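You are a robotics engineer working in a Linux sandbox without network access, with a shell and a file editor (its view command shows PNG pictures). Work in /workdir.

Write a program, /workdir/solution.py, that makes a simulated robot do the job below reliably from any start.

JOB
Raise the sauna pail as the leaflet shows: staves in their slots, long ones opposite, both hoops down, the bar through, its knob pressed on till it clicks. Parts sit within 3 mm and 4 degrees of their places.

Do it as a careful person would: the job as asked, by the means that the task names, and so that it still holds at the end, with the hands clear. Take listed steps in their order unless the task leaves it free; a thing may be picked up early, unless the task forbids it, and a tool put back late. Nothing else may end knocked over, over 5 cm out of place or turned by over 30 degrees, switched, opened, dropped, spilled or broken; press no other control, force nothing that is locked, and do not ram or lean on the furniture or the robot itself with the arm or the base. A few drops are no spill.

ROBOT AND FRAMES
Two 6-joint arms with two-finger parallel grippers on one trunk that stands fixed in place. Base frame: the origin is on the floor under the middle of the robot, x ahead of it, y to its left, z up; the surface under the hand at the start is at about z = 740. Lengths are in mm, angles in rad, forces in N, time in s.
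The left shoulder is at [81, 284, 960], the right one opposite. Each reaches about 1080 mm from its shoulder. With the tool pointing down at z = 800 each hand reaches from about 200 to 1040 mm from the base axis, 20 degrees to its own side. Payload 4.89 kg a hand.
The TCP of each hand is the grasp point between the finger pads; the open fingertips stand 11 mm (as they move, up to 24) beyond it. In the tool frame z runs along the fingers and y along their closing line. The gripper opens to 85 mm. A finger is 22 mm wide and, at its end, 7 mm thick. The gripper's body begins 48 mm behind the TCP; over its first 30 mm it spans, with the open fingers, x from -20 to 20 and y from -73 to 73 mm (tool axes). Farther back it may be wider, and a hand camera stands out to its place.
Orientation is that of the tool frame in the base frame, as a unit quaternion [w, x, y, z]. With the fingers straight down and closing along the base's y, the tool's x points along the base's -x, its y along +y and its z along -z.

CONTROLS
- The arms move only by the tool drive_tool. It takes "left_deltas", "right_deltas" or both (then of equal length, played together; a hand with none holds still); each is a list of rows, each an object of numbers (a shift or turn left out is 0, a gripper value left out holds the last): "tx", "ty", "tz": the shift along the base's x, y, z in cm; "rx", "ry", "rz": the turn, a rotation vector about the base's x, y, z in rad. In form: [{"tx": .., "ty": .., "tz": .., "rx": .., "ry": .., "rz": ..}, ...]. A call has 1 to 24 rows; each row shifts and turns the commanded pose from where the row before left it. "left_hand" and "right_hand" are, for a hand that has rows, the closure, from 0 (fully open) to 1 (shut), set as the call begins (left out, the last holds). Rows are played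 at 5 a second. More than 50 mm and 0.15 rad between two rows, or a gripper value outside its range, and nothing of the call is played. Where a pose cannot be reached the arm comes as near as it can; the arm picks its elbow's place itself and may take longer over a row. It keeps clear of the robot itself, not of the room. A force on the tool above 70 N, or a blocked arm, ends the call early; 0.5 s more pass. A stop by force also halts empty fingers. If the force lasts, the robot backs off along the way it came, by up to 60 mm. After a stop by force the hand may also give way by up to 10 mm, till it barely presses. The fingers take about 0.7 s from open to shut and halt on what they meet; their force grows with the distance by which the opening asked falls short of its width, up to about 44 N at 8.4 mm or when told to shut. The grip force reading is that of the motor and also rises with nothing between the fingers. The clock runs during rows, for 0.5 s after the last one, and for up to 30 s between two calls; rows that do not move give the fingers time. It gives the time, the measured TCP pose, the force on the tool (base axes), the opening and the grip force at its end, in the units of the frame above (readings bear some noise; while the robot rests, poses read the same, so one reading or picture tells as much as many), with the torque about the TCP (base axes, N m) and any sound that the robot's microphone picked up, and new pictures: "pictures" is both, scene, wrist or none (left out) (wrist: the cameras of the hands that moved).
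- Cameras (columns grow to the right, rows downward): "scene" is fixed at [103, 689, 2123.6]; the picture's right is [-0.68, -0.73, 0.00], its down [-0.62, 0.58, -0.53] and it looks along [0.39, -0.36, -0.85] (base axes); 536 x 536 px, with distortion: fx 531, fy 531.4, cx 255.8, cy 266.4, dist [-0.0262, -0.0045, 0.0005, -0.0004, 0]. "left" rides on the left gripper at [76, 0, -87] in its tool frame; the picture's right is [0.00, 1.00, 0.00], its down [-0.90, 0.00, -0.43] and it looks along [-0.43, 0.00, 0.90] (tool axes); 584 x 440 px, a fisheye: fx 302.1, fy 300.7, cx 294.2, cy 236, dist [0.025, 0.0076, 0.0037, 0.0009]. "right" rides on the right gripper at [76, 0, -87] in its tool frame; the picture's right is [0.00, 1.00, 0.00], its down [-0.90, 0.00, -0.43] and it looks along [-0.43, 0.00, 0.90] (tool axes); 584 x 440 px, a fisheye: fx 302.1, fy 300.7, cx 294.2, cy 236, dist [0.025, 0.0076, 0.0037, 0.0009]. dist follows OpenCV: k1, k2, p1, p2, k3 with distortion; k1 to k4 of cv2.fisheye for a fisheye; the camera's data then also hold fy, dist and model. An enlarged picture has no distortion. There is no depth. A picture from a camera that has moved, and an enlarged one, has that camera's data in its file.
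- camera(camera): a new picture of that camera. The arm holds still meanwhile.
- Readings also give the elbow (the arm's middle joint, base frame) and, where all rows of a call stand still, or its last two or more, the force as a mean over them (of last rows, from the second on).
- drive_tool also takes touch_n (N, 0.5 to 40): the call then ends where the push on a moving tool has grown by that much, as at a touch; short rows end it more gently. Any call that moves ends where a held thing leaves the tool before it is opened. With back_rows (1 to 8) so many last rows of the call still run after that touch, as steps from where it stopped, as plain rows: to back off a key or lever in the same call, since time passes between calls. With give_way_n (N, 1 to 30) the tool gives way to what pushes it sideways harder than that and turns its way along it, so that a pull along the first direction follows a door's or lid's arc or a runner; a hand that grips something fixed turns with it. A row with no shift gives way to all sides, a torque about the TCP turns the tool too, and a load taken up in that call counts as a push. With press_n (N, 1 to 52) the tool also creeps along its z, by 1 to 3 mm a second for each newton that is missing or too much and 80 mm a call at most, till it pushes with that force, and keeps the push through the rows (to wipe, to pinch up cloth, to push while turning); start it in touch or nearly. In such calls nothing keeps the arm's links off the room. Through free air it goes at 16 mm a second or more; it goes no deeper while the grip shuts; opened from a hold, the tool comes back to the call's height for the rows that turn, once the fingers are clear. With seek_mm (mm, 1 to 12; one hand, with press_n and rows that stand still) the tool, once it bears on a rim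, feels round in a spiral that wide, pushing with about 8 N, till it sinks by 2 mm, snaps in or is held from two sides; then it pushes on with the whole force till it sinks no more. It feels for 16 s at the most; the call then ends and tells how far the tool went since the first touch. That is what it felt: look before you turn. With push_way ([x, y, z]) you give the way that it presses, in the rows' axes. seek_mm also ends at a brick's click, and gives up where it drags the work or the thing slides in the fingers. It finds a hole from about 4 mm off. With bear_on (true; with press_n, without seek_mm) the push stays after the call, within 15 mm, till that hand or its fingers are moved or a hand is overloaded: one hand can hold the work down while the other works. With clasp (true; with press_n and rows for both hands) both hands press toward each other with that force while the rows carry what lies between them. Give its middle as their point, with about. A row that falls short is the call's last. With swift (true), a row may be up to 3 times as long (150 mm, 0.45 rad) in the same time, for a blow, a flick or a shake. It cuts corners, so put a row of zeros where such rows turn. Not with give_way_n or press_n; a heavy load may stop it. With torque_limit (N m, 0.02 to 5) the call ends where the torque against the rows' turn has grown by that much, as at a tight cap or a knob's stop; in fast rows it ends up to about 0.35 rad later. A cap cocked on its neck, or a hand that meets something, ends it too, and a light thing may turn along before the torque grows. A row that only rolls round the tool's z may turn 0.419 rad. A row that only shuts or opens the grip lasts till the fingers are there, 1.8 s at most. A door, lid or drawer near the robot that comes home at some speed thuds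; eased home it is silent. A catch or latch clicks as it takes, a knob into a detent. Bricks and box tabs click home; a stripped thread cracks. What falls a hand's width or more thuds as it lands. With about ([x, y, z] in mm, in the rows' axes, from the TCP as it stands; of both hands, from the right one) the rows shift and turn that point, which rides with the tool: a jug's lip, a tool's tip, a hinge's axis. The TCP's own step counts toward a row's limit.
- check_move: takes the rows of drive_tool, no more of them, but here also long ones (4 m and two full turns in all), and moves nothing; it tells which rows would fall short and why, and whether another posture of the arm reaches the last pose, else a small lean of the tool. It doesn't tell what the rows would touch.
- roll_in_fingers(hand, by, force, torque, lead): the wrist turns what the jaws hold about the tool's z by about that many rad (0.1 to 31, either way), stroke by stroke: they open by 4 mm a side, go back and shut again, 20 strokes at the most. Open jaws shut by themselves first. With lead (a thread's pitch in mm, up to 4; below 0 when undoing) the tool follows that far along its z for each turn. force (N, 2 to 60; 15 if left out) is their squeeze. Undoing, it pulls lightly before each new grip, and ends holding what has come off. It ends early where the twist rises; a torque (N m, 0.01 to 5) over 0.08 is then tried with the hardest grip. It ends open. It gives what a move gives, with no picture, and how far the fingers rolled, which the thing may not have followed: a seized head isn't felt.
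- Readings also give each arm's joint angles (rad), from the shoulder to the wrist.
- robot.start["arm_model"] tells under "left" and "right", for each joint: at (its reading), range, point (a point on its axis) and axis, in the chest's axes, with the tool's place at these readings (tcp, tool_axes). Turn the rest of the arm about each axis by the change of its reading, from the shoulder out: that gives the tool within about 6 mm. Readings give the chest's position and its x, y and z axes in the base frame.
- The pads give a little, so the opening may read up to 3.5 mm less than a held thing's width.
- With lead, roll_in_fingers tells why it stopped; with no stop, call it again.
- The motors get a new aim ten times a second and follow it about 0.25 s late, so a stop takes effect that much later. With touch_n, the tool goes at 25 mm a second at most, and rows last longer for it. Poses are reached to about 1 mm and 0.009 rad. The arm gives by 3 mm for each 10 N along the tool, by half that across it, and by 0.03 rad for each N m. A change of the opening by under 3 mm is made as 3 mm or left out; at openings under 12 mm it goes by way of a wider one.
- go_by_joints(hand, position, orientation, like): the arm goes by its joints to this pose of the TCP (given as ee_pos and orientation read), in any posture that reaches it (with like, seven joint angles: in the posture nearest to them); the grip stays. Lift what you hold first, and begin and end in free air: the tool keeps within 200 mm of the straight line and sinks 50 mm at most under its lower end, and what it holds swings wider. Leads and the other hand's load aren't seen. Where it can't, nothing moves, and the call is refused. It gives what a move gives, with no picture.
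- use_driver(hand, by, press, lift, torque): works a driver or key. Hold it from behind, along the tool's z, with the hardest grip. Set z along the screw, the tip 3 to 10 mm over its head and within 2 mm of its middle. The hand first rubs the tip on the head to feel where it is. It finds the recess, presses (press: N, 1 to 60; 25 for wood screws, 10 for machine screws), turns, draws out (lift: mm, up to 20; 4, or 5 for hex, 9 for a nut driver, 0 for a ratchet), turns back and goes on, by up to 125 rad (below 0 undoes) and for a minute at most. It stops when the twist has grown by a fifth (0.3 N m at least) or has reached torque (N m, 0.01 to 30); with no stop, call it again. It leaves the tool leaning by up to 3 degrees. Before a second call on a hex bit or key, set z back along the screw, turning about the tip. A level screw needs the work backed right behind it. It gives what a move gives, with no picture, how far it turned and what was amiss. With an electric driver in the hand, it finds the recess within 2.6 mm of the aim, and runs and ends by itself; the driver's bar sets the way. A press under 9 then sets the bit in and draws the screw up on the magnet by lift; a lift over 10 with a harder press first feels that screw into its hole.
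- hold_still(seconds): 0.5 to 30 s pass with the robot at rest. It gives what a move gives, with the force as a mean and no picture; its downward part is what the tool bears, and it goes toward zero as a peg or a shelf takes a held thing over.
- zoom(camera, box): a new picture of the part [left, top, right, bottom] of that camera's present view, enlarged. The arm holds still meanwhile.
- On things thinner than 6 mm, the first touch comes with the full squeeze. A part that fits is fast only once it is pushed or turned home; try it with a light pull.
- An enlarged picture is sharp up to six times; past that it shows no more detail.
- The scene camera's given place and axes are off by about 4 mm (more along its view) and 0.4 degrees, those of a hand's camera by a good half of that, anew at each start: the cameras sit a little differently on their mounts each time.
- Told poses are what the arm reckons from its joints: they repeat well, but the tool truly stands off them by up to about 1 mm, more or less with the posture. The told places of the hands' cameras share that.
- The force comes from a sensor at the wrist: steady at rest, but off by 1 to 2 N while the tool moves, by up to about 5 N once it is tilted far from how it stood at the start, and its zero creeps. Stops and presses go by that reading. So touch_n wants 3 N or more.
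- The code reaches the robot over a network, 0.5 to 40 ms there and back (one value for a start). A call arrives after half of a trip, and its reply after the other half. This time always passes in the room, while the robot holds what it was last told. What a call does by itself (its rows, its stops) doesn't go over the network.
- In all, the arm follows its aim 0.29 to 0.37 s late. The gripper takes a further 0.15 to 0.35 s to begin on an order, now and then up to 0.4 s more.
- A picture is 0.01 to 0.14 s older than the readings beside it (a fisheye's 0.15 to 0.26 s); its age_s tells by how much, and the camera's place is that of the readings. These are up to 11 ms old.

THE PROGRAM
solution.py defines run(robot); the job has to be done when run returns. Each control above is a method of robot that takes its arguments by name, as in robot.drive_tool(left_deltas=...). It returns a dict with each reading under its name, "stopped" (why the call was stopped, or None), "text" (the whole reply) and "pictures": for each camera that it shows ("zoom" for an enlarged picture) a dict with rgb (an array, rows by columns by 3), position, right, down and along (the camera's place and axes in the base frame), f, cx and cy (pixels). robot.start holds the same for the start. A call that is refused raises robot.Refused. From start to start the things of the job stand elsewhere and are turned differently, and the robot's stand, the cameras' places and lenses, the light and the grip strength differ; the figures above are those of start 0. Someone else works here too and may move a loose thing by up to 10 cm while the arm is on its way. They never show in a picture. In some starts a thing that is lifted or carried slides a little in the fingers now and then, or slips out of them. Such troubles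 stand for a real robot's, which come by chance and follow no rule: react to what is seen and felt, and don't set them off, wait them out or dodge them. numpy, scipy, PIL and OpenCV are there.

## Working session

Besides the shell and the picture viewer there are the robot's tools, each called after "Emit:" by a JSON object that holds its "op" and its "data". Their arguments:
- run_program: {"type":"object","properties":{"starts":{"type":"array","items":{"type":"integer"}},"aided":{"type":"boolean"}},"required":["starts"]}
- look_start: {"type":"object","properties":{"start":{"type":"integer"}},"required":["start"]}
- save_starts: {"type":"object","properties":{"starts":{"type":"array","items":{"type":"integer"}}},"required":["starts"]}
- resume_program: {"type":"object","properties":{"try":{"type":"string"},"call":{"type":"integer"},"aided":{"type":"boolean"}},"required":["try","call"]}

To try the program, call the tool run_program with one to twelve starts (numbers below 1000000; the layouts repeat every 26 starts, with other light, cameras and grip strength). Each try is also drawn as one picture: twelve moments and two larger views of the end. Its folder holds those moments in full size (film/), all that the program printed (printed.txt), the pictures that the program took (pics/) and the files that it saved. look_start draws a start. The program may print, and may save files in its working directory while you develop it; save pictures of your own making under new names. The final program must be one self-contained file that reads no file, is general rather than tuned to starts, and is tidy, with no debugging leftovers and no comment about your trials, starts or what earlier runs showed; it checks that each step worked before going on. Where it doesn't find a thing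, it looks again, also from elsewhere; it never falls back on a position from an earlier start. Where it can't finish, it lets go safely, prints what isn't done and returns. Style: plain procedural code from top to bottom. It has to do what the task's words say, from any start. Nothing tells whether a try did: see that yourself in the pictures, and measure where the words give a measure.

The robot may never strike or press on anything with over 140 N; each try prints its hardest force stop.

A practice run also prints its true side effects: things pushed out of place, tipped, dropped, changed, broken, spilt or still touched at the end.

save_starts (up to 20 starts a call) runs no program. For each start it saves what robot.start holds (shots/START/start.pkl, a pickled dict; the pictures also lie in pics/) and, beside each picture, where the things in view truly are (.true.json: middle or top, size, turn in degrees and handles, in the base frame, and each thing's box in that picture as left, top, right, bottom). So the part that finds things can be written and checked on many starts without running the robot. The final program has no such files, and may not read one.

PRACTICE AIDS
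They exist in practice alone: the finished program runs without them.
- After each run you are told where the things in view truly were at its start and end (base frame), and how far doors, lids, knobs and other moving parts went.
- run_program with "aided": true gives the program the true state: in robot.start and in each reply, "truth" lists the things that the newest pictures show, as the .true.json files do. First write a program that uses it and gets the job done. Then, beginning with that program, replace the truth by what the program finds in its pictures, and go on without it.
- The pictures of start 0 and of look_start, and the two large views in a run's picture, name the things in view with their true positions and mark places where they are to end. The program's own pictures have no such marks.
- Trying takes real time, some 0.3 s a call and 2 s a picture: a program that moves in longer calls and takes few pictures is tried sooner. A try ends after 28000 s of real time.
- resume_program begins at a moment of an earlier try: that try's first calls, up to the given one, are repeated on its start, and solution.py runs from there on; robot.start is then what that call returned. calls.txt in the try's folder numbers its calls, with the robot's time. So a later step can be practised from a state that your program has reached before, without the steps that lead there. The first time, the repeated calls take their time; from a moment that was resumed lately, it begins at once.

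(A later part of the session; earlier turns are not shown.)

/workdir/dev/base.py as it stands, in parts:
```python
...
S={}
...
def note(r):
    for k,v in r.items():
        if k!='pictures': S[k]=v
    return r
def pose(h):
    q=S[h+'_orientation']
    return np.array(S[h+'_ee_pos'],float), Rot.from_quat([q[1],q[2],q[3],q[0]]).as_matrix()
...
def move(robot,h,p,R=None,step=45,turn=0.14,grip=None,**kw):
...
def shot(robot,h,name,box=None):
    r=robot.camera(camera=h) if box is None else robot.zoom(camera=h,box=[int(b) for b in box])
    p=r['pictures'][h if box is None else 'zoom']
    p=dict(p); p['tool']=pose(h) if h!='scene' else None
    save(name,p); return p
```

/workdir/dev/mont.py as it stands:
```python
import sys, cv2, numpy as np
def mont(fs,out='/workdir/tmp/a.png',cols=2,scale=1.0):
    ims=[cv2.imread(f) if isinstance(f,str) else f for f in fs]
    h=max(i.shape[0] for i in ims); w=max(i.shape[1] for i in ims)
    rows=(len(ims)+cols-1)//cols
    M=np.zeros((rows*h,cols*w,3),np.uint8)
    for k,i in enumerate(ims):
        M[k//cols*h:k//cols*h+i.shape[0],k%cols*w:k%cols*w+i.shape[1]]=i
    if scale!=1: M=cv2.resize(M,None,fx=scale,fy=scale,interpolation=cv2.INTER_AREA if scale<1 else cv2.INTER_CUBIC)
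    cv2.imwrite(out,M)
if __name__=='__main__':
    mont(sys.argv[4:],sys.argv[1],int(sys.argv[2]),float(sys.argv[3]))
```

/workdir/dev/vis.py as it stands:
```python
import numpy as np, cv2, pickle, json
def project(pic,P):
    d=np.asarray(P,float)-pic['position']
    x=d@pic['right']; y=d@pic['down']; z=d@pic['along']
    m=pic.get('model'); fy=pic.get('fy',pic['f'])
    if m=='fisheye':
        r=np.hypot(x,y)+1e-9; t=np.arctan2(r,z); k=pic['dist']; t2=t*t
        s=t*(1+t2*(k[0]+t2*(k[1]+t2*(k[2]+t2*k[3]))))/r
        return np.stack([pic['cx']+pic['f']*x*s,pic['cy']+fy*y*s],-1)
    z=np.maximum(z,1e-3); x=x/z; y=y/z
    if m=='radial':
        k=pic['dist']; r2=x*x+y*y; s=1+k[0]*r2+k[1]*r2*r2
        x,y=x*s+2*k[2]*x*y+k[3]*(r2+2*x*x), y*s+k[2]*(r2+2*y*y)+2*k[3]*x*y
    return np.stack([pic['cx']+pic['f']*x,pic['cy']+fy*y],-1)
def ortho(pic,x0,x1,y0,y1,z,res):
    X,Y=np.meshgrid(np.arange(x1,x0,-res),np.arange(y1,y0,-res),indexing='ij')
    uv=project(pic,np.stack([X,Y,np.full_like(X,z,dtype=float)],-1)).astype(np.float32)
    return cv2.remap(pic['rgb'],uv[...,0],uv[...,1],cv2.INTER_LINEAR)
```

View /workdir/tmp/a.png

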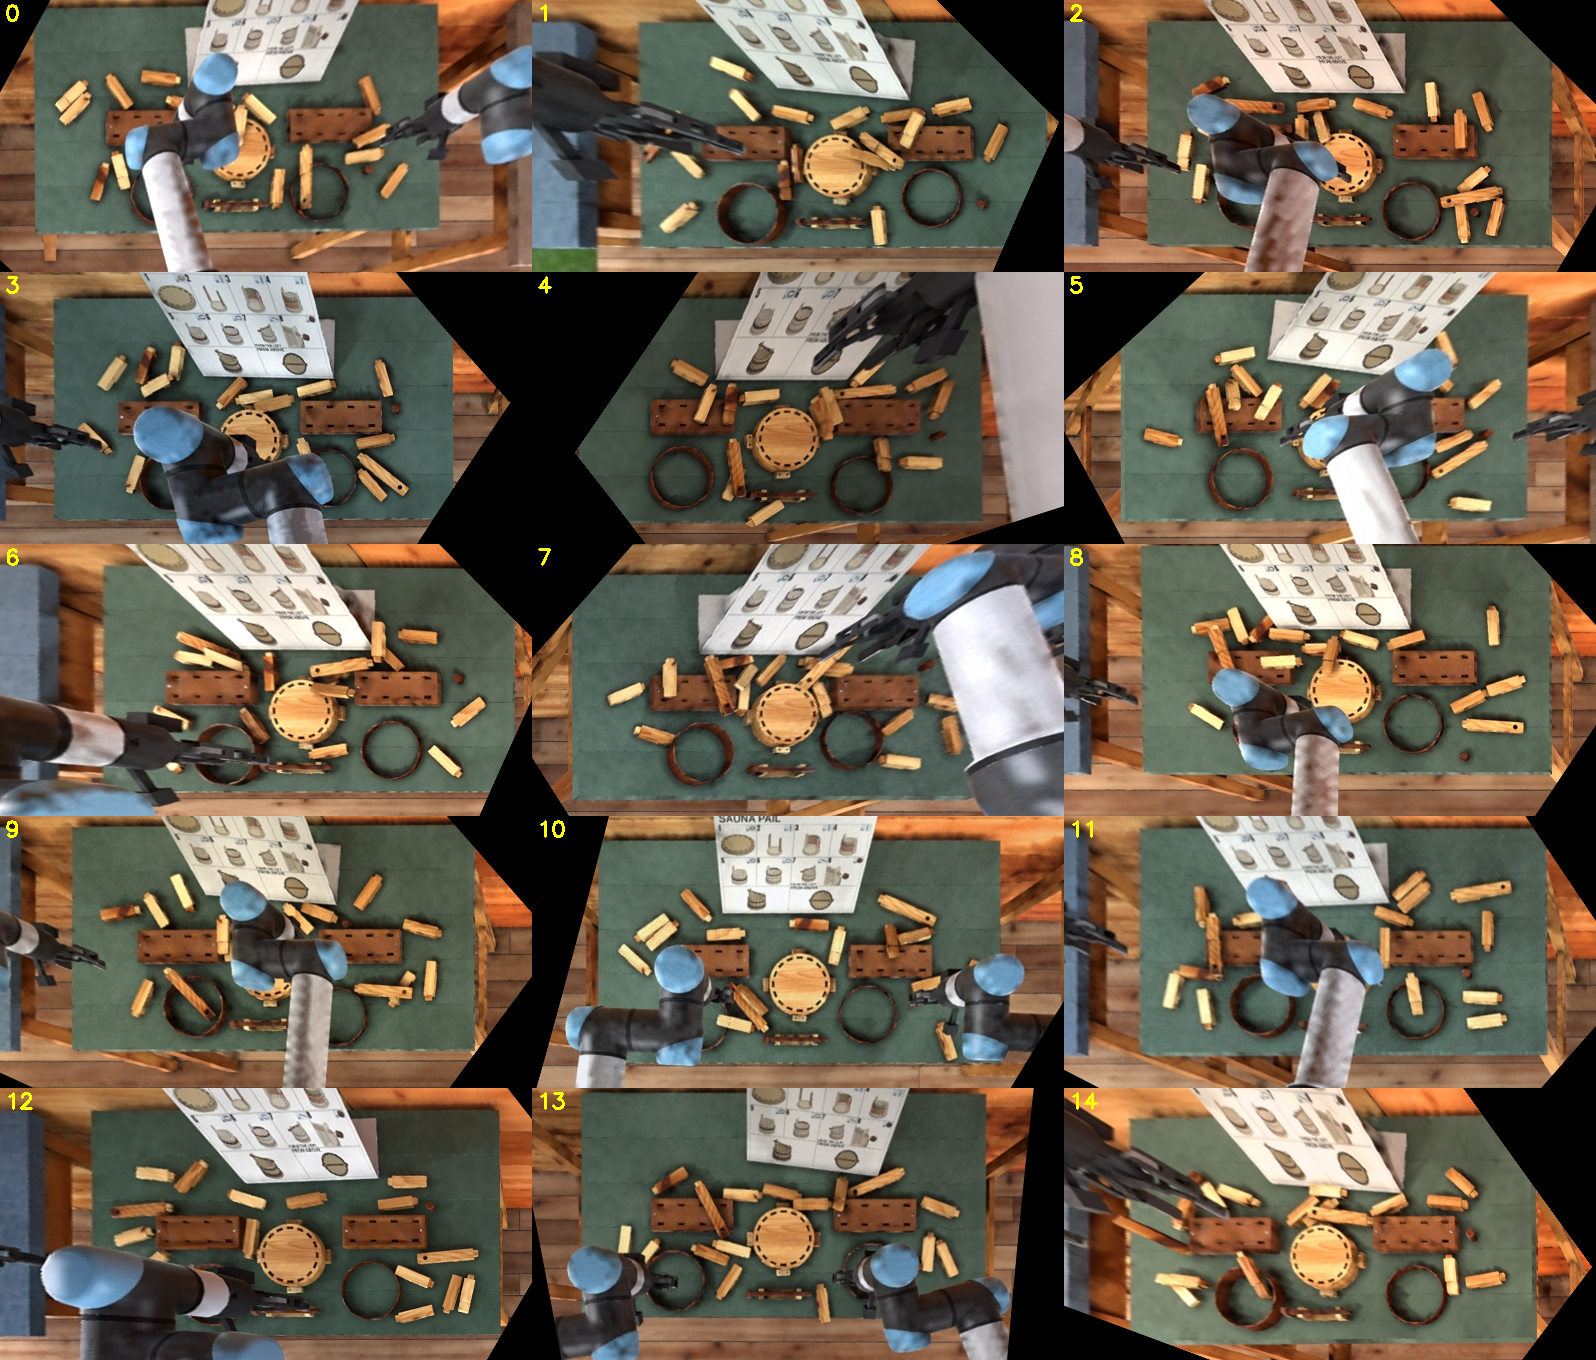

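View /workdir/tmp/b.png

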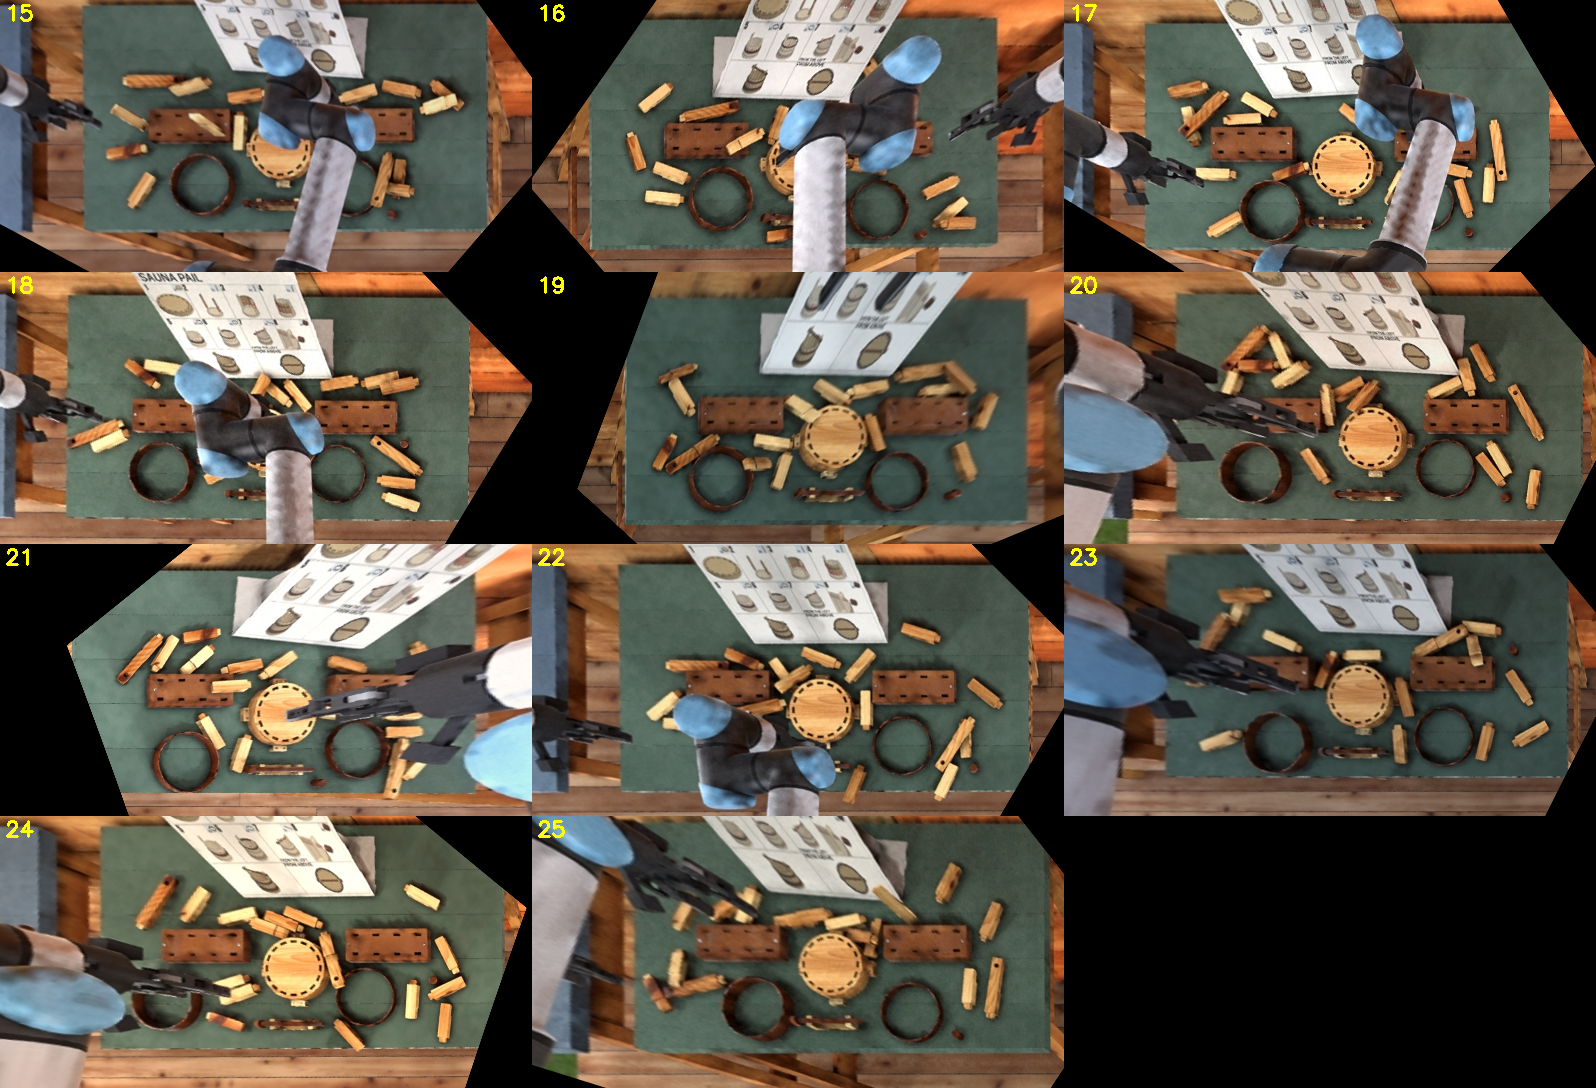

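```bash
cd /workdir
python3 - <<'EOF'
import pickle, json, numpy as np
np.set_printoptions(precision=1,suppress=True,linewidth=200)
for s in (0,1,2,7):
    st=pickle.load(open(f'shots/{s}/start.pkl','rb'))
    print(st['chest position'],st['chest axes'],[ (h,st['arm_model'][h]['point'][0]) for h in ('left','right')])
    for h in ('left','right'):
        m=st['arm_model'][h]; P=np.array(m['point']); A=np.array(m['axis'])
        lat=A[1]; 
        d=lambda a,b:np.linalg.norm(np.cross(a-b,lat))
        print(h,(P-P[0])@lat,d(P[1],P[3]),d(P[3],P[4]),d(P[5],P[6]),(np.array(m['tcp'])-P[5])@A[6], np.array(m['tcp'])+st['chest position']-st[h+'_ee_pos'])
out=[]
for s in range(26):
    T={}
    for c in ('scene','left','right'):
        for t in json.load(open(f'shots/{s}/pics/000_{c}.true.json'))['things']: T[tuple(t['centre'])]=t
    for c,t in T.items():
        r=min(np.hypot(c[0]-60,c[1]-y) for y in (420,-420))
        if r>905: 
            y=420*np.sign(c[1]); az=np.degrees(np.arctan2(c[1]-y,c[0]-60))
            out.append((round(r),s,c,t['yaw'],t['name'][:4],round(az)))
for o in sorted(out)[::-1]: print(o)
EOF
```

```text
[0.1, 0.1, 959.9] [[1.0, -0.0004, 0.0], [0.0004, 1.0, 0.0], [0.0, 0.0, 1.0]] [('left', [60.0, 420.0, 0.0]), ('right', [60.0, -420.0, 0.0])]
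left [   0. -138. -138.   -7.   -7. -134. -134.] 425.0394008128687 392.0909314312306 141.4589426729339 -242.07036 [ 0.1  0.4 -0.2]
right [  0.  138.  138.    7.    7.  134.1 134. ] 425.01877727207966 392.05747667246646 141.4431111982255 242.07027000000002 [0.  0.2 0. ]
[-0.1, 0.0, 960.0] [[1.0, -0.0004, 0.0], [0.0004, 1.0, 0.0], [0.0, 0.0, 1.0]] [('left', [60.0, 420.0, 0.0]), ('right', [60.0, -420.0, 0.0])]
left [   0. -138. -138.   -7.   -7. -134. -134.] 424.95950422930247 392.0208195238368 141.41817612345523 -242.04995000000002 [-0.2  0.2  0. ]
right [  0.  138.  138.    7.    7.  134.  134.3] 425.001104007593 391.9557386327902 141.42287301172325 242.12828999999996 [0.  0.2 0.1]
[-0.0, 0.0, 959.9] [[1.0, -0.0004, 0.0], [0.0004, 1.0, 0.0], [0.0, 0.0, 1.0]] [('left', [60.0, 420.0, 0.0]), ('right', [60.0, -420.0, 0.0])]
left [   0. -138. -138.   -7.   -7. -134. -134.] 425.02450200921174 392.00037158665344 141.39297161919617 -242.02817000000005 [-0.1  0.1 -0.1]
right [  0.  138.  138.    7.    6.9 134.  134.1] 425.01729054877865 391.995912471518 141.38732701943485 242.03574 [ 0.2  0.2 -0.1]
[0.2, -0.1, 960.0] [[1.0, -0.0004, 0.0], [0.0004, 1.0, 0.0], [0.0, 0.0, 1.0]] [('left', [60.0, 420.0, 0.0]), ('right', [60.0, -420.0, 0.0])]
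left [   0.  -138.  -138.    -7.    -7.  -133.9 -134. ] 425.0292017717696 391.96559299448995 141.40178742581864 -242.00999000000002 [ 0.   0.2 -0.1]
right [  0. 138. 138.   7.   7. 134. 134.] 424.99491629659997 391.98324331615316 141.43154172280663 242.04003999999998 [0.3 0.3 0.1]
(1033, 23, (1080.0, 258.0, 758.0), 79.0, 'shor', -9)
(996, 23, (1048.0, 294.0, 747.0), 71.0, 'shor', -7)
(990, 1, (1022.0, 188.0, 747.0), -21.0, 'shor', -14)
(989, 11, (1038.0, -271.0, 747.0), -138.0, 'shor', 9)
(971, 20, (993.0, 151.0, 747.0), 113.0, 'shor', -16)
(970, 25, (1027.0, -501.0, 747.0), 63.0, 'shor', -5)
(963, 14, (928.0, -3.0, 747.0), -97.0, 'shor', 26)
(963, 11, (1020.0, -497.0, 747.0), 47.0, 'long', -5)
(956, 9, (1010.0, -316.0, 747.0), 56.0, 'shor', 6)
(956, 9, (1006.0, 280.0, 747.0), 115.0, 'shor', -8)
(952, 11, (1003.0, -286.0, 747.0), -138.0, 'shor', 8)
(950, 20, (997.0, 261.0, 747.0), 7.0, 'long', -10)
(948, 25, (961.0, 125.0, 747.0), 72.0, 'shor', -18)
(944, 15, (933.0, 60.0, 747.0), -171.0, 'shor', -22)
(941, 16, (994.0, -303.0, 747.0), -23.0, 'shor', 7)
(938, 0, (995.0, 343.0, 747.0), 173.0, 'shor', -5)
(936, 25, (909.0, -25.0, 747.0), 8.0, 'shor', 25)
(936, 24, (993.0, -496.0, 747.0), -29.0, 'shor', -5)
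(932, 24, (894.0, -5.0, 747.0), 70.0, 'shor', 26)
(932, 8, (966.0, 200.0, 747.0), 44.0, 'shor', -14)
(931, 21, (964.0, 199.0, 747.0), 10.0, 'shor', -14)
(931, 5, (990.0, -375.0, 747.0), -67.0, 'shor', 3)
(930, 24, (931.0, 94.0, 747.0), 14.0, 'shor', -21)
(930, 10, (905.0, -31.0, 747.0), -3.0, 'shor', 25)
(930, 8, (940.0, 120.0, 747.0), 175.0, 'shor', -19)
(928, 9, (927.0, -89.0, 747.0), -45.0, 'shor', 21)
(927, 24, (968.0, 231.0, 747.0), 54.0, 'shor', -12)
(927, 8, (897.0, 22.0, 747.0), -179.0, 'shor', -25)
(926, 24, (912.0, -57.0, 747.0), -22.0, 'shor', 23)
(926, 12, (964.0, 220.0, 747.0), -131.0, 'shor', -12)
(925, 8, (928.0, -99.0, 747.0), 164.0, 'shor', 20)
(924, 15, (982.0, 362.0, 747.0), 144.0, 'long', -4)
(923, 25, (954.0, 191.0, 747.0), 36.0, 'shor', -14)
(923, 13, (907.0, 53.0, 747.0), -14.0, 'shor', -23)
(923, 5, (976.0, 303.0, 747.0), 11.0, 'shor', -7)
(922, 23, (980.0, -481.0, 748.0), -42.0, 'shor', -4)
(922, 9, (944.0, -157.0, 747.0), -100.0, 'shor', 17)
(922, 2, (903.0, 47.0, 747.0), -81.0, 'shor', -24)
(920, 0, (895.0, 33.0, 747.0), -43.0, 'shor', -25)
(919, 8, (969.0, 282.0, 747.0), -158.0, 'shor', -9)
(918, 24, (976.0, 353.0, 747.0), 96.0, 'long', -4)
(918, 23, (938.0, 153.0, 747.0), -23.0, 'shor', -17)
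(918, 3, (969.0, 292.0, 747.0), -97.0, 'shor', -8)
(917, 15, (959.0, 237.0, 756.0), -162.0, 'shor', -12)
(917, 8, (971.0, -524.0, 747.0), -87.0, 'shor', -7)
(917, 1, (878.0, -5.0, 747.0), 168.0, 'shor', 27)
(915, 25, (910.0, -80.0, 759.0), -93.0, 'shor', 22)
(915, 24, (924.0, -119.0, 747.0), -23.0, 'shor', 19)
(914, 16, (960.0, -259.0, 753.0), 119.0, 'long', 10)
(914, 12, (970.0, 337.0, 747.0), -97.0, 'shor', -5)
(912, 9, (894.0, 52.0, 747.0), -158.0, 'shor', -24)
(911, 20, (919.0, 117.0, 747.0), -145.0, 'shor', -19)
(910, 12, (891.0, 49.0, 747.0), -17.0, 'shor', -24)
(910, 11, (970.0, 392.0, 747.0), -87.0, 'shor', -2)
(909, 10, (964.0, 328.0, 747.0), -47.0, 'shor', -6)
(908, 20, (945.0, 216.0, 747.0), -178.0, 'shor', -13)
(908, 8, (967.0, 369.0, 747.0), 10.0, 'shor', -3)
(908, 0, (944.0, 627.0, 747.0), -36.0, 'shor', 13)
```

```bash
cd /workdir; cat > dev/kin.py <<'EOF'
SIDE = {"left": 1.0, "right": -1.0}
UPPER, FORE, WRIST, TOOL, SHIFT = 425.0, 392.0, 100.0, 242.05, 134.0
Q_LOW = np.array([-2.967, -1.658, 0.035, -1.152, -2.967, -3.054])
Q_HIGH = np.array([2.967, 1.955, 2.862, 4.765, 2.967, 3.054])
EX, EY, EZ = np.eye(3)

def root(hand):
    return np.array([60.0, 420.0 * SIDE[hand], 960.0])

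def forward(hand, q):
    """Tool poses and the points along the arm for joint angles q (n x 6)."""
    s = SIDE[hand]
    q = np.atleast_2d(q)
    az = -s * q[:, 0]
    out = np.stack([np.cos(az), np.sin(az), 0 * az], -1)
    lat = np.stack([-np.sin(az), np.cos(az), 0 * az], -1)
    def ray(a):
        return np.sin(a)[:, None] * out + np.cos(a)[:, None] * EZ
    pitch = q[:, 1] + q[:, 2] - q[:, 3]
    link, down = ray(pitch + np.pi / 2), -ray(pitch)
    elbow = root(hand) + UPPER * ray(q[:, 1])
    wrist1 = elbow + FORE * ray(q[:, 1] + q[:, 2])
    wrist2 = wrist1 - s * SHIFT * lat
    wrist3 = wrist2 + WRIST * link
    c5, s5 = np.cos(q[:, 4])[:, None], np.sin(q[:, 4])[:, None]
    z = s5 * down - s * c5 * lat
    y0 = s5 * lat + s * c5 * down
    c6, s6 = np.cos(s * q[:, 5])[:, None], np.sin(s * q[:, 5])[:, None]
    x = -link * c6 - y0 * s6
    R = np.stack([x, np.cross(z, x), z], -1)
    points = np.stack([root(hand) - s * 138 * lat, elbow - s * 138 * lat, elbow - s * 7 * lat,
                       wrist1 - s * 7 * lat, wrist2, wrist3], 1)
    return wrist3 + TOOL * z, R, points

def inverse(hand, p, R, flip=1.0):
    """Elbow-up joint angles for tool poses (n x 3, n x 3 x 3); NaN where out of reach."""
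    s = SIDE[hand]
    p, R = np.atleast_2d(p), np.reshape(R, (-1, 3, 3))
    z, x = R[:, :, 2], R[:, :, 0]
    w = p - TOOL * z - root(hand)
    with np.errstate(invalid="ignore", divide="ignore"):
        az = np.arctan2(w[:, 1], w[:, 0]) + s * np.arcsin(SHIFT / np.hypot(w[:, 0], w[:, 1]))
        out = np.stack([np.cos(az), np.sin(az), 0 * az], -1)
        lat = np.stack([-np.sin(az), np.cos(az), 0 * az], -1)
        c5 = -s * (z * lat).sum(1)
        q5 = flip * np.arccos(np.clip(c5, -1, 1))
        s5 = np.sin(q5)
        down = (z + s * c5[:, None] * lat) / s5[:, None]
        pitch = np.arctan2(-(down * out).sum(1), -down[:, 2])
        link = np.cos(pitch)[:, None] * out - np.sin(pitch)[:, None] * EZ
        y0 = s5[:, None] * lat + s * c5[:, None] * down
        q6 = s * np.arctan2(-(x * y0).sum(1), -(x * link).sum(1))
        v = w - WRIST * link
        r, h = (v * out).sum(1), v[:, 2]
        q3 = np.arccos((r * r + h * h - UPPER ** 2 - FORE ** 2) / (2 * UPPER * FORE))
        q2 = np.arctan2(r, h) - np.arctan2(FORE * np.sin(q3), UPPER + FORE * np.cos(q3))
        q4 = (q2 + q3 - pitch + 1.33) % (2 * np.pi) - 1.33
    return np.stack([-s * az, q2, q3, q4, q5, q6], -1)
EOF
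python3 - <<'EOF'
exec(open('dev/base.py').read()); exec(open('dev/kin.py').read())
for s in (0,1,2):
    st=pickle.load(open(f'shots/{s}/start.pkl','rb')); note(st)
    for h in SIDE:
        q=np.delete(st[h+'_joint angles'],2)
        p,R,_=forward(h,q); p0,R0=pose(h)
        print(p[0]-p0,Rot.from_matrix(R[0]@R0.T).as_rotvec()*1000,(inverse(h,p0,R0)[0]-q)*1000)
# against POE
rng=np.random.default_rng(0)
for h in SIDE:
    m=st['arm_model'][h]; q=rng.uniform(-1,1,7)+m['at']; q[2]=0
    p=np.array(m['tcp']); R=np.array(m['tool_axes']).T
    for i in range(6,-1,-1):
        T=Rot.from_rotvec(np.array(m['axis'][i])*(q[i]-m['at'][i])).as_matrix()
        p=T@(p-m['point'][i])+m['point'][i]; R=T@R
    pp,RR,_=forward(h,np.delete(q,2)); print(pp[0]-p-[0,0,960],np.abs(RR[0]-R).max(),inverse(h,pp,RR)-np.delete(q,2))
EOF
cat > dev/e2.py <<'EOF'
def run(robot):
    note(robot.start)
    t0=time.time()
    h='left'
    def err(tag,p,R):
        p1,R1=pose(h); q=np.delete(S[h+'_joint angles'],2); pf,Rf,_=forward(h,q)
        print(tag,'t',S['clock'],round(time.time()-t0,1),p1-p,Rot.from_matrix(R1@R.T).as_rotvec()*1000,'fk',pf[0]-p1,'F',S[h+'_ft_force'],S[h+'_moment'],S[h+'_width'],S['stopped'])
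    R0=pose(h)[1]
    for p,R in [(np.array([700.,200,950]),R0),(np.array([600.,400,900]),Rot.from_rotvec([0.3,0.2,1.0]).as_matrix()@R0)]:
        move(robot,h,p,R); err('move',p,R)
        note(robot.hold_still(seconds=0.5)); err('hold',p,R)
        note(robot.drive_tool(left_deltas=[dict(tx=0)])); err('zero',p,R)
        note(robot.drive_tool(left_deltas=[dict(tx=0)])); err('zero',p,R)
        for i in range(3):
            move(robot,h,p,R); err('corr',p,R)
        for i in range(3):
            note(robot.drive_tool(left_deltas=[dict(tx=0.03)])); err('+0.3x',p,R)
    p=np.array([650.,100,1000]); R=R0
    move(robot,h,p,R,step=140,turn=0.42,swift=True); err('swift',p,R)
    note(robot.hold_still(seconds=0.5)); err('hold',p,R)
    for g in (0.2,0.4,0.6,0.8,1.0,0.5,0):
        note(robot.drive_tool(left_deltas=[dict(tx=0)],left_hand=g)); err('grip %.1f'%g,p,R)
        shot(robot,'left','grip%d'%(g*10))
    p=np.array([600.,300,1000]); R=Rot.from_rotvec([0,0,2.5]).as_matrix()@R0; q=Rot.from_matrix(R).as_quat()
    r=note(robot.go_by_joints(hand=h,position=list(p),orientation=[q[3],q[0],q[1],q[2]])); err('joints',p,R)
    print(r['text'])
    t=time.time(); shot(robot,'left','z',(200,150,400,350)); print('zoom',time.time()-t)
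    t=time.time(); shot(robot,'left','z2',(0,0,584,440)); print('zoom',time.time()-t)
    t=time.time(); shot(robot,'left','z3',(0,0,200,200)); print('zoom',time.time()-t)
    t=time.time(); shot(robot,'left','c'); print('cam',time.time()-t)
    print(time.time())
EOF
cat dev/base.py dev/kin.py dev/e2.py > solution.py
```

```text
[0.05 0.7  0.43] [0.2  0.03 2.  ] [ 1.09  0.28  0.78  1.06 -0.2  -0.91]
[-0.28 -0.09 -0.01] [-0.33  0.97  0.  ] [ 0.01  0.17  0.    1.17 -0.2   0.01]
[-0.25  0.32 -0.7 ] [ 0.22  2.   -0.  ] [ 0.53 -0.64 -0.66  0.7  -0.2   0.53]
[-0.23  0.04  0.23] [-0.2  -0.05 -2.  ] [-0.16  0.58 -0.07  0.45 -0.2  -2.16]
[-0.22 -0.05  0.09] [-0.35  0.02 -0.  ] [-0.04  0.51 -0.35  0.08  0.34 -0.04]
[ 0.48 -0.21 -0.16] [-0.2  -0.03 -0.  ] [ 0.45 -1.    0.73 -0.27 -0.2   0.45]
[-0.03  0.05  0.04] 0.00011526826576835347 [[ 1.1    nan   nan   nan  0.23 -2.15]]
[ 0.03 -0.01  0.04] 9.367974459310868e-05 [[ 0.  0.  0.  0.  0. -0.]]
```

Emit:
{"op": "run_program", "data": {"starts": [0,1,2]}}

```text
start 0: the program ran to its end; ended at 36 s after 41 calls; force stops 0; side effects: none; picture: runs/006_start0/film.png
truly, at the start (base frame, mm): long stave middle [666.0, -106.0, 767.0], turned 95.0 degrees; short stave middle [739.0, -305.0, 747.0], turned 9.0 degrees; short stave middle [793.0, -315.0, 769.0], turned -155.0 degrees; short stave middle [921.0, 165.0, 747.0], turned 151.0 degrees; short stave middle [661.0, -398.0, 747.0], turned -125.0 degrees; short stave middle [831.0, 104.0, 771.0], turned -12.0 degrees; short stave middle [636.0, -27.0, 747.0], turned -96.0 degrees; short stave middle [929.0, -325.0, 747.0], turned 110.0 degrees; long stave middle [897.0, 234.0, 747.0], turned 19.0 degrees; short stave middle [944.0, 627.0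, 747.0], turned -36.0 degrees; short stave middle [995.0, 343.0, 747.0], turned 173.0 degrees; short stave middle [954.0, 480.0, 747.0], turned -56.0 degrees; short stave middle [703.0, 475.0, 747.0], turned 15.0 degrees; short stave middle [903.0, 615.0, 747.0], turned -134.0 degrees; short stave middle [666.0, 539.0, 747.0], turned -108.0 degrees; short stave middle [895.0, 33.0, 747.0], turned -43.0 degrees
truly, at the end (base frame, mm): long stave middle [666.0, -106.0, 767.0], turned 95.0 degrees; short stave middle [739.0, -305.0, 747.0], turned 9.0 degrees; short stave middle [793.0, -315.0, 769.0], turned -155.0 degrees; short stave middle [921.0, 165.0, 747.0], turned 151.0 degrees; short stave middle [661.0, -398.0, 747.0], turned -125.0 degrees; short stave middle [831.0, 104.0, 771.0], turned -12.0 degrees; short stave middle [636.0, -27.0, 747.0], turned -96.0 degrees; short stave middle [929.0, -325.0, 747.0], turned 110.0 degrees; long stave middle [897.0, 234.0, 747.0], turned 19.0 degrees; short stave middle [944.0, 627.0, 747.0], turned -36.0 degrees; short stave middle [995.0, 343.0, 747.0], turned 173.0 degrees; short stave middle [954.0, 480.0, 747.0], turned -56.0 degrees; short stave middle [703.0, 475.0, 747.0], turned 15.0 degrees; short stave middle [903.0, 615.0, 747.0], turned -134.0 degrees; short stave middle [666.0, 539.0, 747.0], turned -108.0 degrees; short stave middle [895.0, 33.0, 747.0], turned -43.0 degrees
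2.4 ] fk [-0.34 -0.29  0.  ] F [0.2, -0.2, 0.2] [0.04, 0.03, -0.01] 85.2 None
+0.3x t 18.2 10.6 [-0.1 -0.2  0.8] [ 1.99  0.32 -2.4 ] fk [ 0.07 -0.22  0.06] F [0.3, 0.3, 0.0] [-0.01, 0.05, 0.02] 85.2 None
+0.3x t 19.1 11.1 [-0.2 -0.2  0.8] [ 1.99  0.32 -2.4 ] fk [ 0.17 -0.22  0.06] F [0.3, -0.1, 0.0] [0.05, 0.04, 0.0] 85.2 None
+0.3x t 19.9 11.6 [0.6 0.8 0.8] [ 1.99  0.32 -2.4 ] fk [-0.32 -0.11 -0.33] F [0.1, -0.1, 0.0] [0.05, 0.03, -0.01] 85.2 None
swift t 21.3 12.4 [ 0.2 -1.1  0. ] [2. 4. 2.] fk [ 0.05  0.19 -0.3 ] F [0.1, 0.6, 0.3] [-0.08, 0.02, 0.02] 85.2 None
hold t 22.3 12.9 [ 0.4 -0.9 -0.1] [6.   3.99 0.  ] fk [-0.28  0.28 -0.95] F [-0.1, 0.1, 0.1] [-0.02, -0.02, 0.02] 85.2 None
grip 0.2 t 23.8 13.9 [ 0.4 -0.9 -0.1] [6.   3.99 0.  ] fk [-0.28  0.28 -0.95] F [0.2, 0.2, 0.4] [-0.04, 0.02, 0.01] 68.5 None
grip 0.4 t 25.3 15.4 [ 0.4 -0.9 -0.1] [6.   3.99 0.  ] fk [-0.28  0.28 -0.95] F [-0.2, 0.2, 0.2] [-0.03, -0.03, 0.02] 51.2 None
grip 0.6 t 26.6 16.8 [ 0.4 -0.9 -0.1] [6.   3.99 0.  ] fk [-0.28  0.28 -0.95] F [0.2, 0.2, -0.4] [-0.04, 0.04, 0.01] 34.5 None
grip 0.8 t 27.8 18.1 [ 0.4 -0.9 -0.1] [6.   3.99 0.  ] fk [-0.28  0.28 -0.95] F [0.1, 0.2, 0.3] [-0.03, 0.02, 0.0] 17.2 None
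grip 1.0 t 29.1 19.6 [ 0.4 -0.9 -0.1] [6.   3.99 0.  ] fk [-0.28  0.28 -0.95] F [0.2, 0.1, 0.4] [-0.01, 0.03, 0.02] 0.0 None
grip 0.5 t 30.6 21.1 [ 0.4 -0.9 -0.1] [6.   3.99 0.  ] fk [-0.28  0.28 -0.95] F [0.3, 0.0, 0.2] [0.0, 0.05, 0.01] 42.8 None
grip 0.0 t 32.8 23.0 [ 0.4 -0.9 -0.1] [6.   3.99 0.  ] fk [-0.28  0.28 -0.95] F [0.4, 0.0, 0.4] [0.01, 0.07, 0.01] 85.2 None
joints t 36.1 25.6 [-0.5 -0.1 -0.1] [-3.79  1.26 -5.6 ] fk [ 0.2   0.   -0.55] F [0.3, -0.3, -0.1] [0.04, 0.04, 0.03] 85.2 None
clock: 36.1
left_ee_pos: [599.5, 299.9, 999.9]
left_orientation: [0.002, 0.948, -0.319, 0.0]
left_ft_force: [0.3, -0.3, -0.1]
left_moment: [0.04, 0.04, 0.03]
left_width: 85.2
left_grip_force: 0.1
left_joint angles: [-0.028, 0.164, 0.0, 1.766, 1.929, 1.566, 2.464]
left_elbow: [129.0, 415.0, 1379.1]
right_ee_pos: [651.9, -207.8, 1016.6]
right_orientation: [0.0, 0.0, 1.0, 0.0]
right_ft_force: [0.0, 0.1, 0.1]
right_moment: [-0.02, 0.01, 0.0]
right_width: 85.2
right_grip_force: 0.2
right_joint angles: [0.129, 0.326, 0.0, 1.513, 1.838, 1.571, 0.131]
right_elbow: [193.9, -394.9, 1362.8]
chest position: [0.1, 0.1, 959.9]
chest axes: [[1.0, 0.0, 0.0], [0.0, 1.0, 0.0], [0.0, 0.0, 1.0]]
zoom 1.1820659637451172
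zoom 0.8133220672607422
zoom 0.6215615272521973
cam 0.7491564750671387
1798623623.240393

start 1: the program ran to its end; ended at 37 s after 41 calls; force stops 0; side effects: none; picture: runs/006_start1/film.png
truly, at the start (base frame, mm): long stave middle [760.0, -291.0, 764.0], turned 90.0 degrees; short stave middle [823.0, -396.0, 769.0], turned -9.0 degrees; short stave middle [786.0, -640.0, 747.0], turned -117.0 degrees; short stave middle [868.0, -186.0, 747.0], turned 26.0 degrees; short stave middle [729.0, -266.0, 764.0], turned -73.0 degrees; short stave middle [528.0, -271.0, 747.0], turned 96.0 degrees; short stave middle [901.0, -503.0, 747.0], turned 13.0 degrees; short stave middle [873.0, -341.0, 747.0], turned 10.0 degrees; long stave middle [811.0, 415.0, 747.0], turned -36.0 degrees; short stave middle [911.0, 150.0, 747.0], turned -47.0 degrees; short stave middle [722.0, -18.0, 752.0], turned 91.0 degrees; short stave middle [878.0, -5.0, 747.0], turned 168.0 degrees; short stave middle [1022.0, 188.0, 747.0], turned -21.0 degrees; short stave middle [557.0, 359.0, 747.0], turned -139.0 degrees; short stave middle [671.0, 25.0, 747.0], turned 0.0 degrees; short stave middle [732.0, 332.0, 747.0], turned 134.0 degrees
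truly, at the end (base frame, mm): long stave middle [760.0, -291.0, 764.0], turned 90.0 degrees; short stave middle [823.0, -396.0, 769.0], turned -9.0 degrees; short stave middle [786.0, -640.0, 747.0], turned -117.0 degrees; short stave middle [868.0, -186.0, 747.0], turned 26.0 degrees; short stave middle [729.0, -266.0, 764.0], turned -73.0 degrees; short stave middle [528.0, -271.0, 747.0], turned 96.0 degrees; short stave middle [901.0, -503.0, 747.0], turned 13.0 degrees; short stave middle [873.0, -341.0, 747.0], turned 10.0 degrees; long stave middle [811.0, 415.0, 747.0], turned -36.0 degrees; short stave middle [911.0, 150.0, 747.0], turned -47.0 degrees; short stave middle [722.0, -18.0, 752.0], turned 91.0 degrees; short stave middle [878.0, -5.0, 747.0], turned 168.0 degrees; short stave middle [1022.0, 188.0, 747.0], turned -21.0 degrees; short stave middle [557.0, 359.0, 747.0], turned -139.0 degrees; short stave middle [671.0, 25.0, 747.0], turned 0.0 degrees; short stave middle [732.0, 332.0, 747.0], turned 134.0 degrees
 2.17 -3.33] fk [ 0.11 -0.24  0.67] F [-0.9, 0.0, -0.3] [0.0, -0.12, 0.01] 85.1 None
+0.3x t 19.1 11.3 [ 0.5 -0.1 -0.4] [-3.97  2.17 -3.33] fk [0.33 0.2  0.17] F [-0.8, 0.2, -0.2] [-0.03, -0.12, 0.01] 85.1 None
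+0.3x t 20.0 11.8 [ 0.5 -0.2 -0.5] [-3.97  2.17 -3.33] fk [0.33 0.3  0.27] F [-0.8, 0.2, -0.2] [-0.03, -0.12, 0.01] 85.1 None
+0.3x t 20.9 12.3 [ 1.1 -0.6 -0.5] [-3.97  2.17 -3.33] fk [-0.02  0.2  -0.12] F [-0.5, 0.3, 0.0] [-0.03, -0.08, 0.02] 85.1 None
swift t 22.2 13.0 [-0.7 -0.2  0.3] [4. 4. 4.] fk [0.59 0.09 0.8 ] F [0.1, 0.2, -0.3] [-0.07, 0.0, -0.03] 85.1 None
hold t 23.2 13.6 [-0.1 -0.2  0.1] [-4.  0.  4.] fk [ 0.14 -0.1  -0.03] F [-0.4, 0.2, 0.0] [-0.02, -0.06, 0.0] 85.1 None
grip 0.2 t 24.6 14.6 [-0.1 -0.2  0.1] [-4.  0.  4.] fk [ 0.14 -0.1  -0.03] F [-0.2, 0.0, 0.1] [0.0, -0.03, 0.0] 68.4 None
grip 0.4 t 25.9 16.3 [-0.1 -0.2  0.1] [-4.  0.  4.] fk [ 0.14 -0.1  -0.03] F [-0.4, 0.1, -0.1] [-0.02, -0.06, 0.0] 51.1 None
grip 0.6 t 27.5 17.8 [-0.1 -0.2  0.1] [-4.  0.  4.] fk [ 0.14 -0.1  -0.03] F [-0.3, 0.1, -0.1] [-0.02, -0.06, 0.0] 34.4 None
grip 0.8 t 28.9 19.2 [-0.1 -0.2  0.1] [-4.  0.  4.] fk [ 0.14 -0.1  -0.03] F [-0.4, 0.2, -0.2] [-0.03, -0.07, 0.0] 17.3 None
grip 1.0 t 30.2 20.9 [-0.1 -0.2  0.1] [-4.  0.  4.] fk [ 0.14 -0.1  -0.03] F [-0.6, 0.1, -0.2] [-0.03, -0.09, 0.0] 0.0 None
grip 0.5 t 31.8 22.6 [-0.1 -0.2  0.1] [-4.  0.  4.] fk [ 0.14 -0.1  -0.03] F [-0.5, 0.3, 0.0] [-0.05, -0.08, 0.0] 42.4 None
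grip 0.0 t 33.4 24.1 [-0.1 -0.2  0.1] [-4.  0.  4.] fk [ 0.14 -0.1  -0.03] F [-0.3, 0.1, -0.1] [-0.02, -0.05, -0.01] 85.1 None
joints t 36.8 26.6 [ 0.4  0.  -0.2] [-1.26 -3.8   0.62] fk [ 0.25 -0.42  0.05] F [-0.3, -0.7, 0.0] [0.1, -0.04, 0.0] 85.1 None
clock: 36.8
left_ee_pos: [600.4, 300.0, 999.8]
left_orientation: [0.0, 0.949, -0.315, 0.002]
left_ft_force: [-0.3, -0.7, 0.0]
left_moment: [0.1, -0.04, 0.0]
left_width: 85.1
left_grip_force: 0.1
left_joint angles: [-0.026, 0.164, 0.0, 1.766, 1.934, 1.569, 2.475]
left_elbow: [128.8, 414.9, 1378.8]
right_ee_pos: [595.4, -292.1, 1107.2]
right_orientation: [0.0, 0.0, 1.0, 0.002]
right_ft_force: [0.7, 0.0, 0.3]
right_moment: [-0.01, 0.1, 0.0]
right_width: 85.1
right_grip_force: 0.0
right_joint angles: [-0.012, 0.101, 0.0, 1.555, 1.656, 1.567, -0.012]
right_elbow: [103.0, -414.0, 1383.0]
chest position: [-0.1, 0.0, 960.0]
chest axes: [[1.0, 0.0, 0.0], [0.0, 1.0, 0.0], [0.0, 0.0, 1.0]]
zoom 1.0074810981750488
zoom 1.2045958042144775
zoom 0.6585574150085449
cam 0.9042296409606934
1798623624.684541

start 2: the program ran to its end; ended at 38 s after 41 calls; force stops 0; side effects: none; picture: runs/006_start2/film.png
truly, at the start (base frame, mm): long stave middle [610.0, -458.0, 751.0], turned 161.0 degrees; short stave middle [664.0, -464.0, 747.0], turned -77.0 degrees; short stave middle [816.0, -430.0, 769.0], turned 92.0 degrees; short stave middle [524.0, -426.0, 748.0], turned 155.0 degrees; short stave middle [882.0, -491.0, 747.0], turned -72.0 degrees; short stave middle [912.0, -329.0, 747.0], turned -84.0 degrees; short stave middle [547.0, -531.0, 747.0], turned -104.0 degrees; short stave middle [894.0, -140.0, 747.0], turned 163.0 degrees; long stave middle [900.0, 247.0, 747.0], turned 34.0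 degrees; short stave middle [759.0, 466.0, 747.0], turned -10.0 degrees; short stave middle [903.0, 47.0, 747.0], turned -81.0 degrees; short stave middle [812.0, 92.0, 747.0], turned -89.0 degrees; short stave middle [649.0, 416.0, 747.0], turned 83.0 degrees; short stave middle [755.0, 273.0, 808.0], turned 180.0 degrees; short stave middle [960.0, 386.0, 747.0], turned -67.0 degrees; short stave middle [830.0, 18.0, 758.0], turned -154.0 degrees
truly, at the end (base frame, mm): long stave middle [610.0, -458.0, 751.0], turned 161.0 degrees; short stave middle [664.0, -464.0, 747.0], turned -77.0 degrees; short stave middle [816.0, -430.0, 769.0], turned 92.0 degrees; short stave middle [524.0, -426.0, 748.0], turned 155.0 degrees; short stave middle [882.0, -491.0, 747.0], turned -72.0 degrees; short stave middle [912.0, -329.0, 747.0], turned -84.0 degrees; short stave middle [547.0, -531.0, 747.0], turned -104.0 degrees; short stave middle [894.0, -140.0, 747.0], turned 163.0 degrees; long stave middle [900.0, 247.0, 747.0], turned 34.0 degrees; short stave middle [759.0, 466.0, 747.0], turned -10.0 degrees; short stave middle [903.0, 47.0, 747.0], turned -81.0 degrees; short stave middle [812.0, 92.0, 747.0], turned -89.0 degrees; short stave middle [649.0, 416.0, 747.0], turned 83.0 degrees; short stave middle [755.0, 273.0, 808.0], turned 180.0 degrees; short stave middle [960.0, 386.0, 747.0], turned -67.0 degrees; short stave middle [830.0, 18.0, 758.0], turned -154.0 degrees
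1 -0.03] F [1.0, 0.2, 0.1] [-0.05, 0.12, 0.05] 85.1 None
+0.3x t 18.0 10.5 [0.9 0.7 0.1] [ 0.56  0.21 -5.62] fk [-0.28  0.51 -0.13] F [1.0, 0.3, 0.2] [-0.07, 0.11, 0.05] 85.1 None
+0.3x t 18.8 10.9 [0.9 0.7 0.1] [ 0.56  0.21 -5.62] fk [-0.28  0.51 -0.13] F [1.0, 0.4, 0.1] [-0.07, 0.11, 0.05] 85.1 None
+0.3x t 19.7 11.4 [1.4 0.  0.1] [ 0.56  0.21 -5.62] fk [0.66 0.32 0.78] F [0.6, 0.2, 0.5] [-0.05, 0.06, 0.03] 85.1 None
swift t 21.8 12.5 [-0.1  0.8 -0.2] [-6.   -2.    3.99] fk [ 0.52 -0.1   1.21] F [0.4, 0.5, 0.1] [-0.09, 0.03, 0.0] 85.1 None
hold t 22.8 13.0 [-0.1  0.9 -0.3] [-6.   -2.    3.99] fk [ 0.13 -0.08 -0.2 ] F [0.3, 0.3, 0.1] [-0.06, 0.03, -0.01] 85.1 None
grip 0.2 t 25.0 14.3 [-0.1  0.8 -0.3] [-6.   -2.    3.99] fk [ 0.13  0.02 -0.2 ] F [0.3, 0.4, 0.0] [-0.09, 0.02, -0.01] 68.5 None
grip 0.4 t 26.4 15.9 [-0.1  0.8 -0.3] [-6.   -2.    3.99] fk [ 0.13  0.02 -0.2 ] F [0.4, 0.4, 0.1] [-0.07, 0.04, 0.0] 51.1 None
grip 0.6 t 27.7 17.2 [-0.1  0.8 -0.3] [-6.   -2.    3.99] fk [ 0.13  0.02 -0.2 ] F [0.3, 0.3, 0.2] [-0.07, 0.03, 0.0] 34.4 None
grip 0.8 t 29.2 18.6 [-0.1  0.8 -0.3] [-6.   -2.    3.99] fk [ 0.13  0.02 -0.2 ] F [0.4, 0.5, 0.1] [-0.09, 0.04, -0.01] 17.0 None
grip 1.0 t 30.5 20.2 [-0.1  0.8 -0.3] [-6.   -2.    3.99] fk [ 0.13  0.02 -0.2 ] F [0.4, 0.4, 0.2] [-0.08, 0.04, 0.0] 0.0 None
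grip 0.5 t 32.2 21.7 [-0.1  0.8 -0.3] [-6.   -2.    3.99] fk [ 0.13  0.02 -0.2 ] F [0.5, 0.3, 0.2] [-0.06, 0.07, -0.01] 42.5 None
grip 0.0 t 34.3 23.5 [-0.1  0.8 -0.3] [-6.   -2.    3.99] fk [ 0.13  0.02 -0.2 ] F [0.2, 0.3, -0.1] [-0.07, 0.01, -0.01] 85.1 None
joints t 37.6 26.0 [ 0.1 -0.2  0.3] [-1.83 -3.5   0.62] fk [-0.29  0.24 -0.48] F [0.9, 0.5, -0.1] [-0.09, 0.1, 0.0] 85.1 None
clock: 37.6
left_ee_pos: [600.1, 299.8, 1000.3]
left_orientation: [0.0, 0.949, -0.315, 0.001]
left_ft_force: [0.9, 0.5, -0.1]
left_moment: [-0.09, 0.1, 0.0]
left_width: 85.1
left_grip_force: 0.0
left_joint angles: [-0.026, 0.164, 0.0, 1.765, 1.929, 1.571, 2.475]
left_elbow: [129.2, 414.9, 1379.0]
right_ee_pos: [558.4, -209.0, 999.9]
right_orientation: [0.0, 0.0, 1.0, 0.0]
right_ft_force: [0.1, -0.5, 0.1]
right_moment: [0.07, 0.0, 0.01]
right_width: 85.1
right_grip_force: 0.1
right_joint angles: [0.15, 0.136, 0.0, 1.798, 1.934, 1.571, 0.15]
right_elbow: [116.1, -404.0, 1381.1]
chest position: [-0.0, 0.0, 959.9]
chest axes: [[1.0, 0.0, 0.0], [0.0, 1.0, 0.0], [0.0, 0.0, 1.0]]
zoom 0.9461238384246826
zoom 0.7444255352020264
zoom 0.6647911071777344
cam 0.6740803718566895
1798623623.4857345
```

```bash
cd /workdir; ls runs; for d in runs/*; do tail -n 1 $d/printed.txt | cut -c1-100; done
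```

```text
003_start1
004_start0
005_start0
006_start0
006_start1
006_start2
leaf4 5.31 times; it has an f, cx and cy of its own {'position': array([ 386.2, -937.3, 1519. ]), 'r
 [-0.33  0.   -0.94]].
knob2 [ 621.  -320.   863.1] [ 620.4 -320.   863.3] [0.   0.   0.01] 40.104931116104126 [-0.07, 0.31
1798623623.240393
1798623624.684541
1798623623.4857345
```

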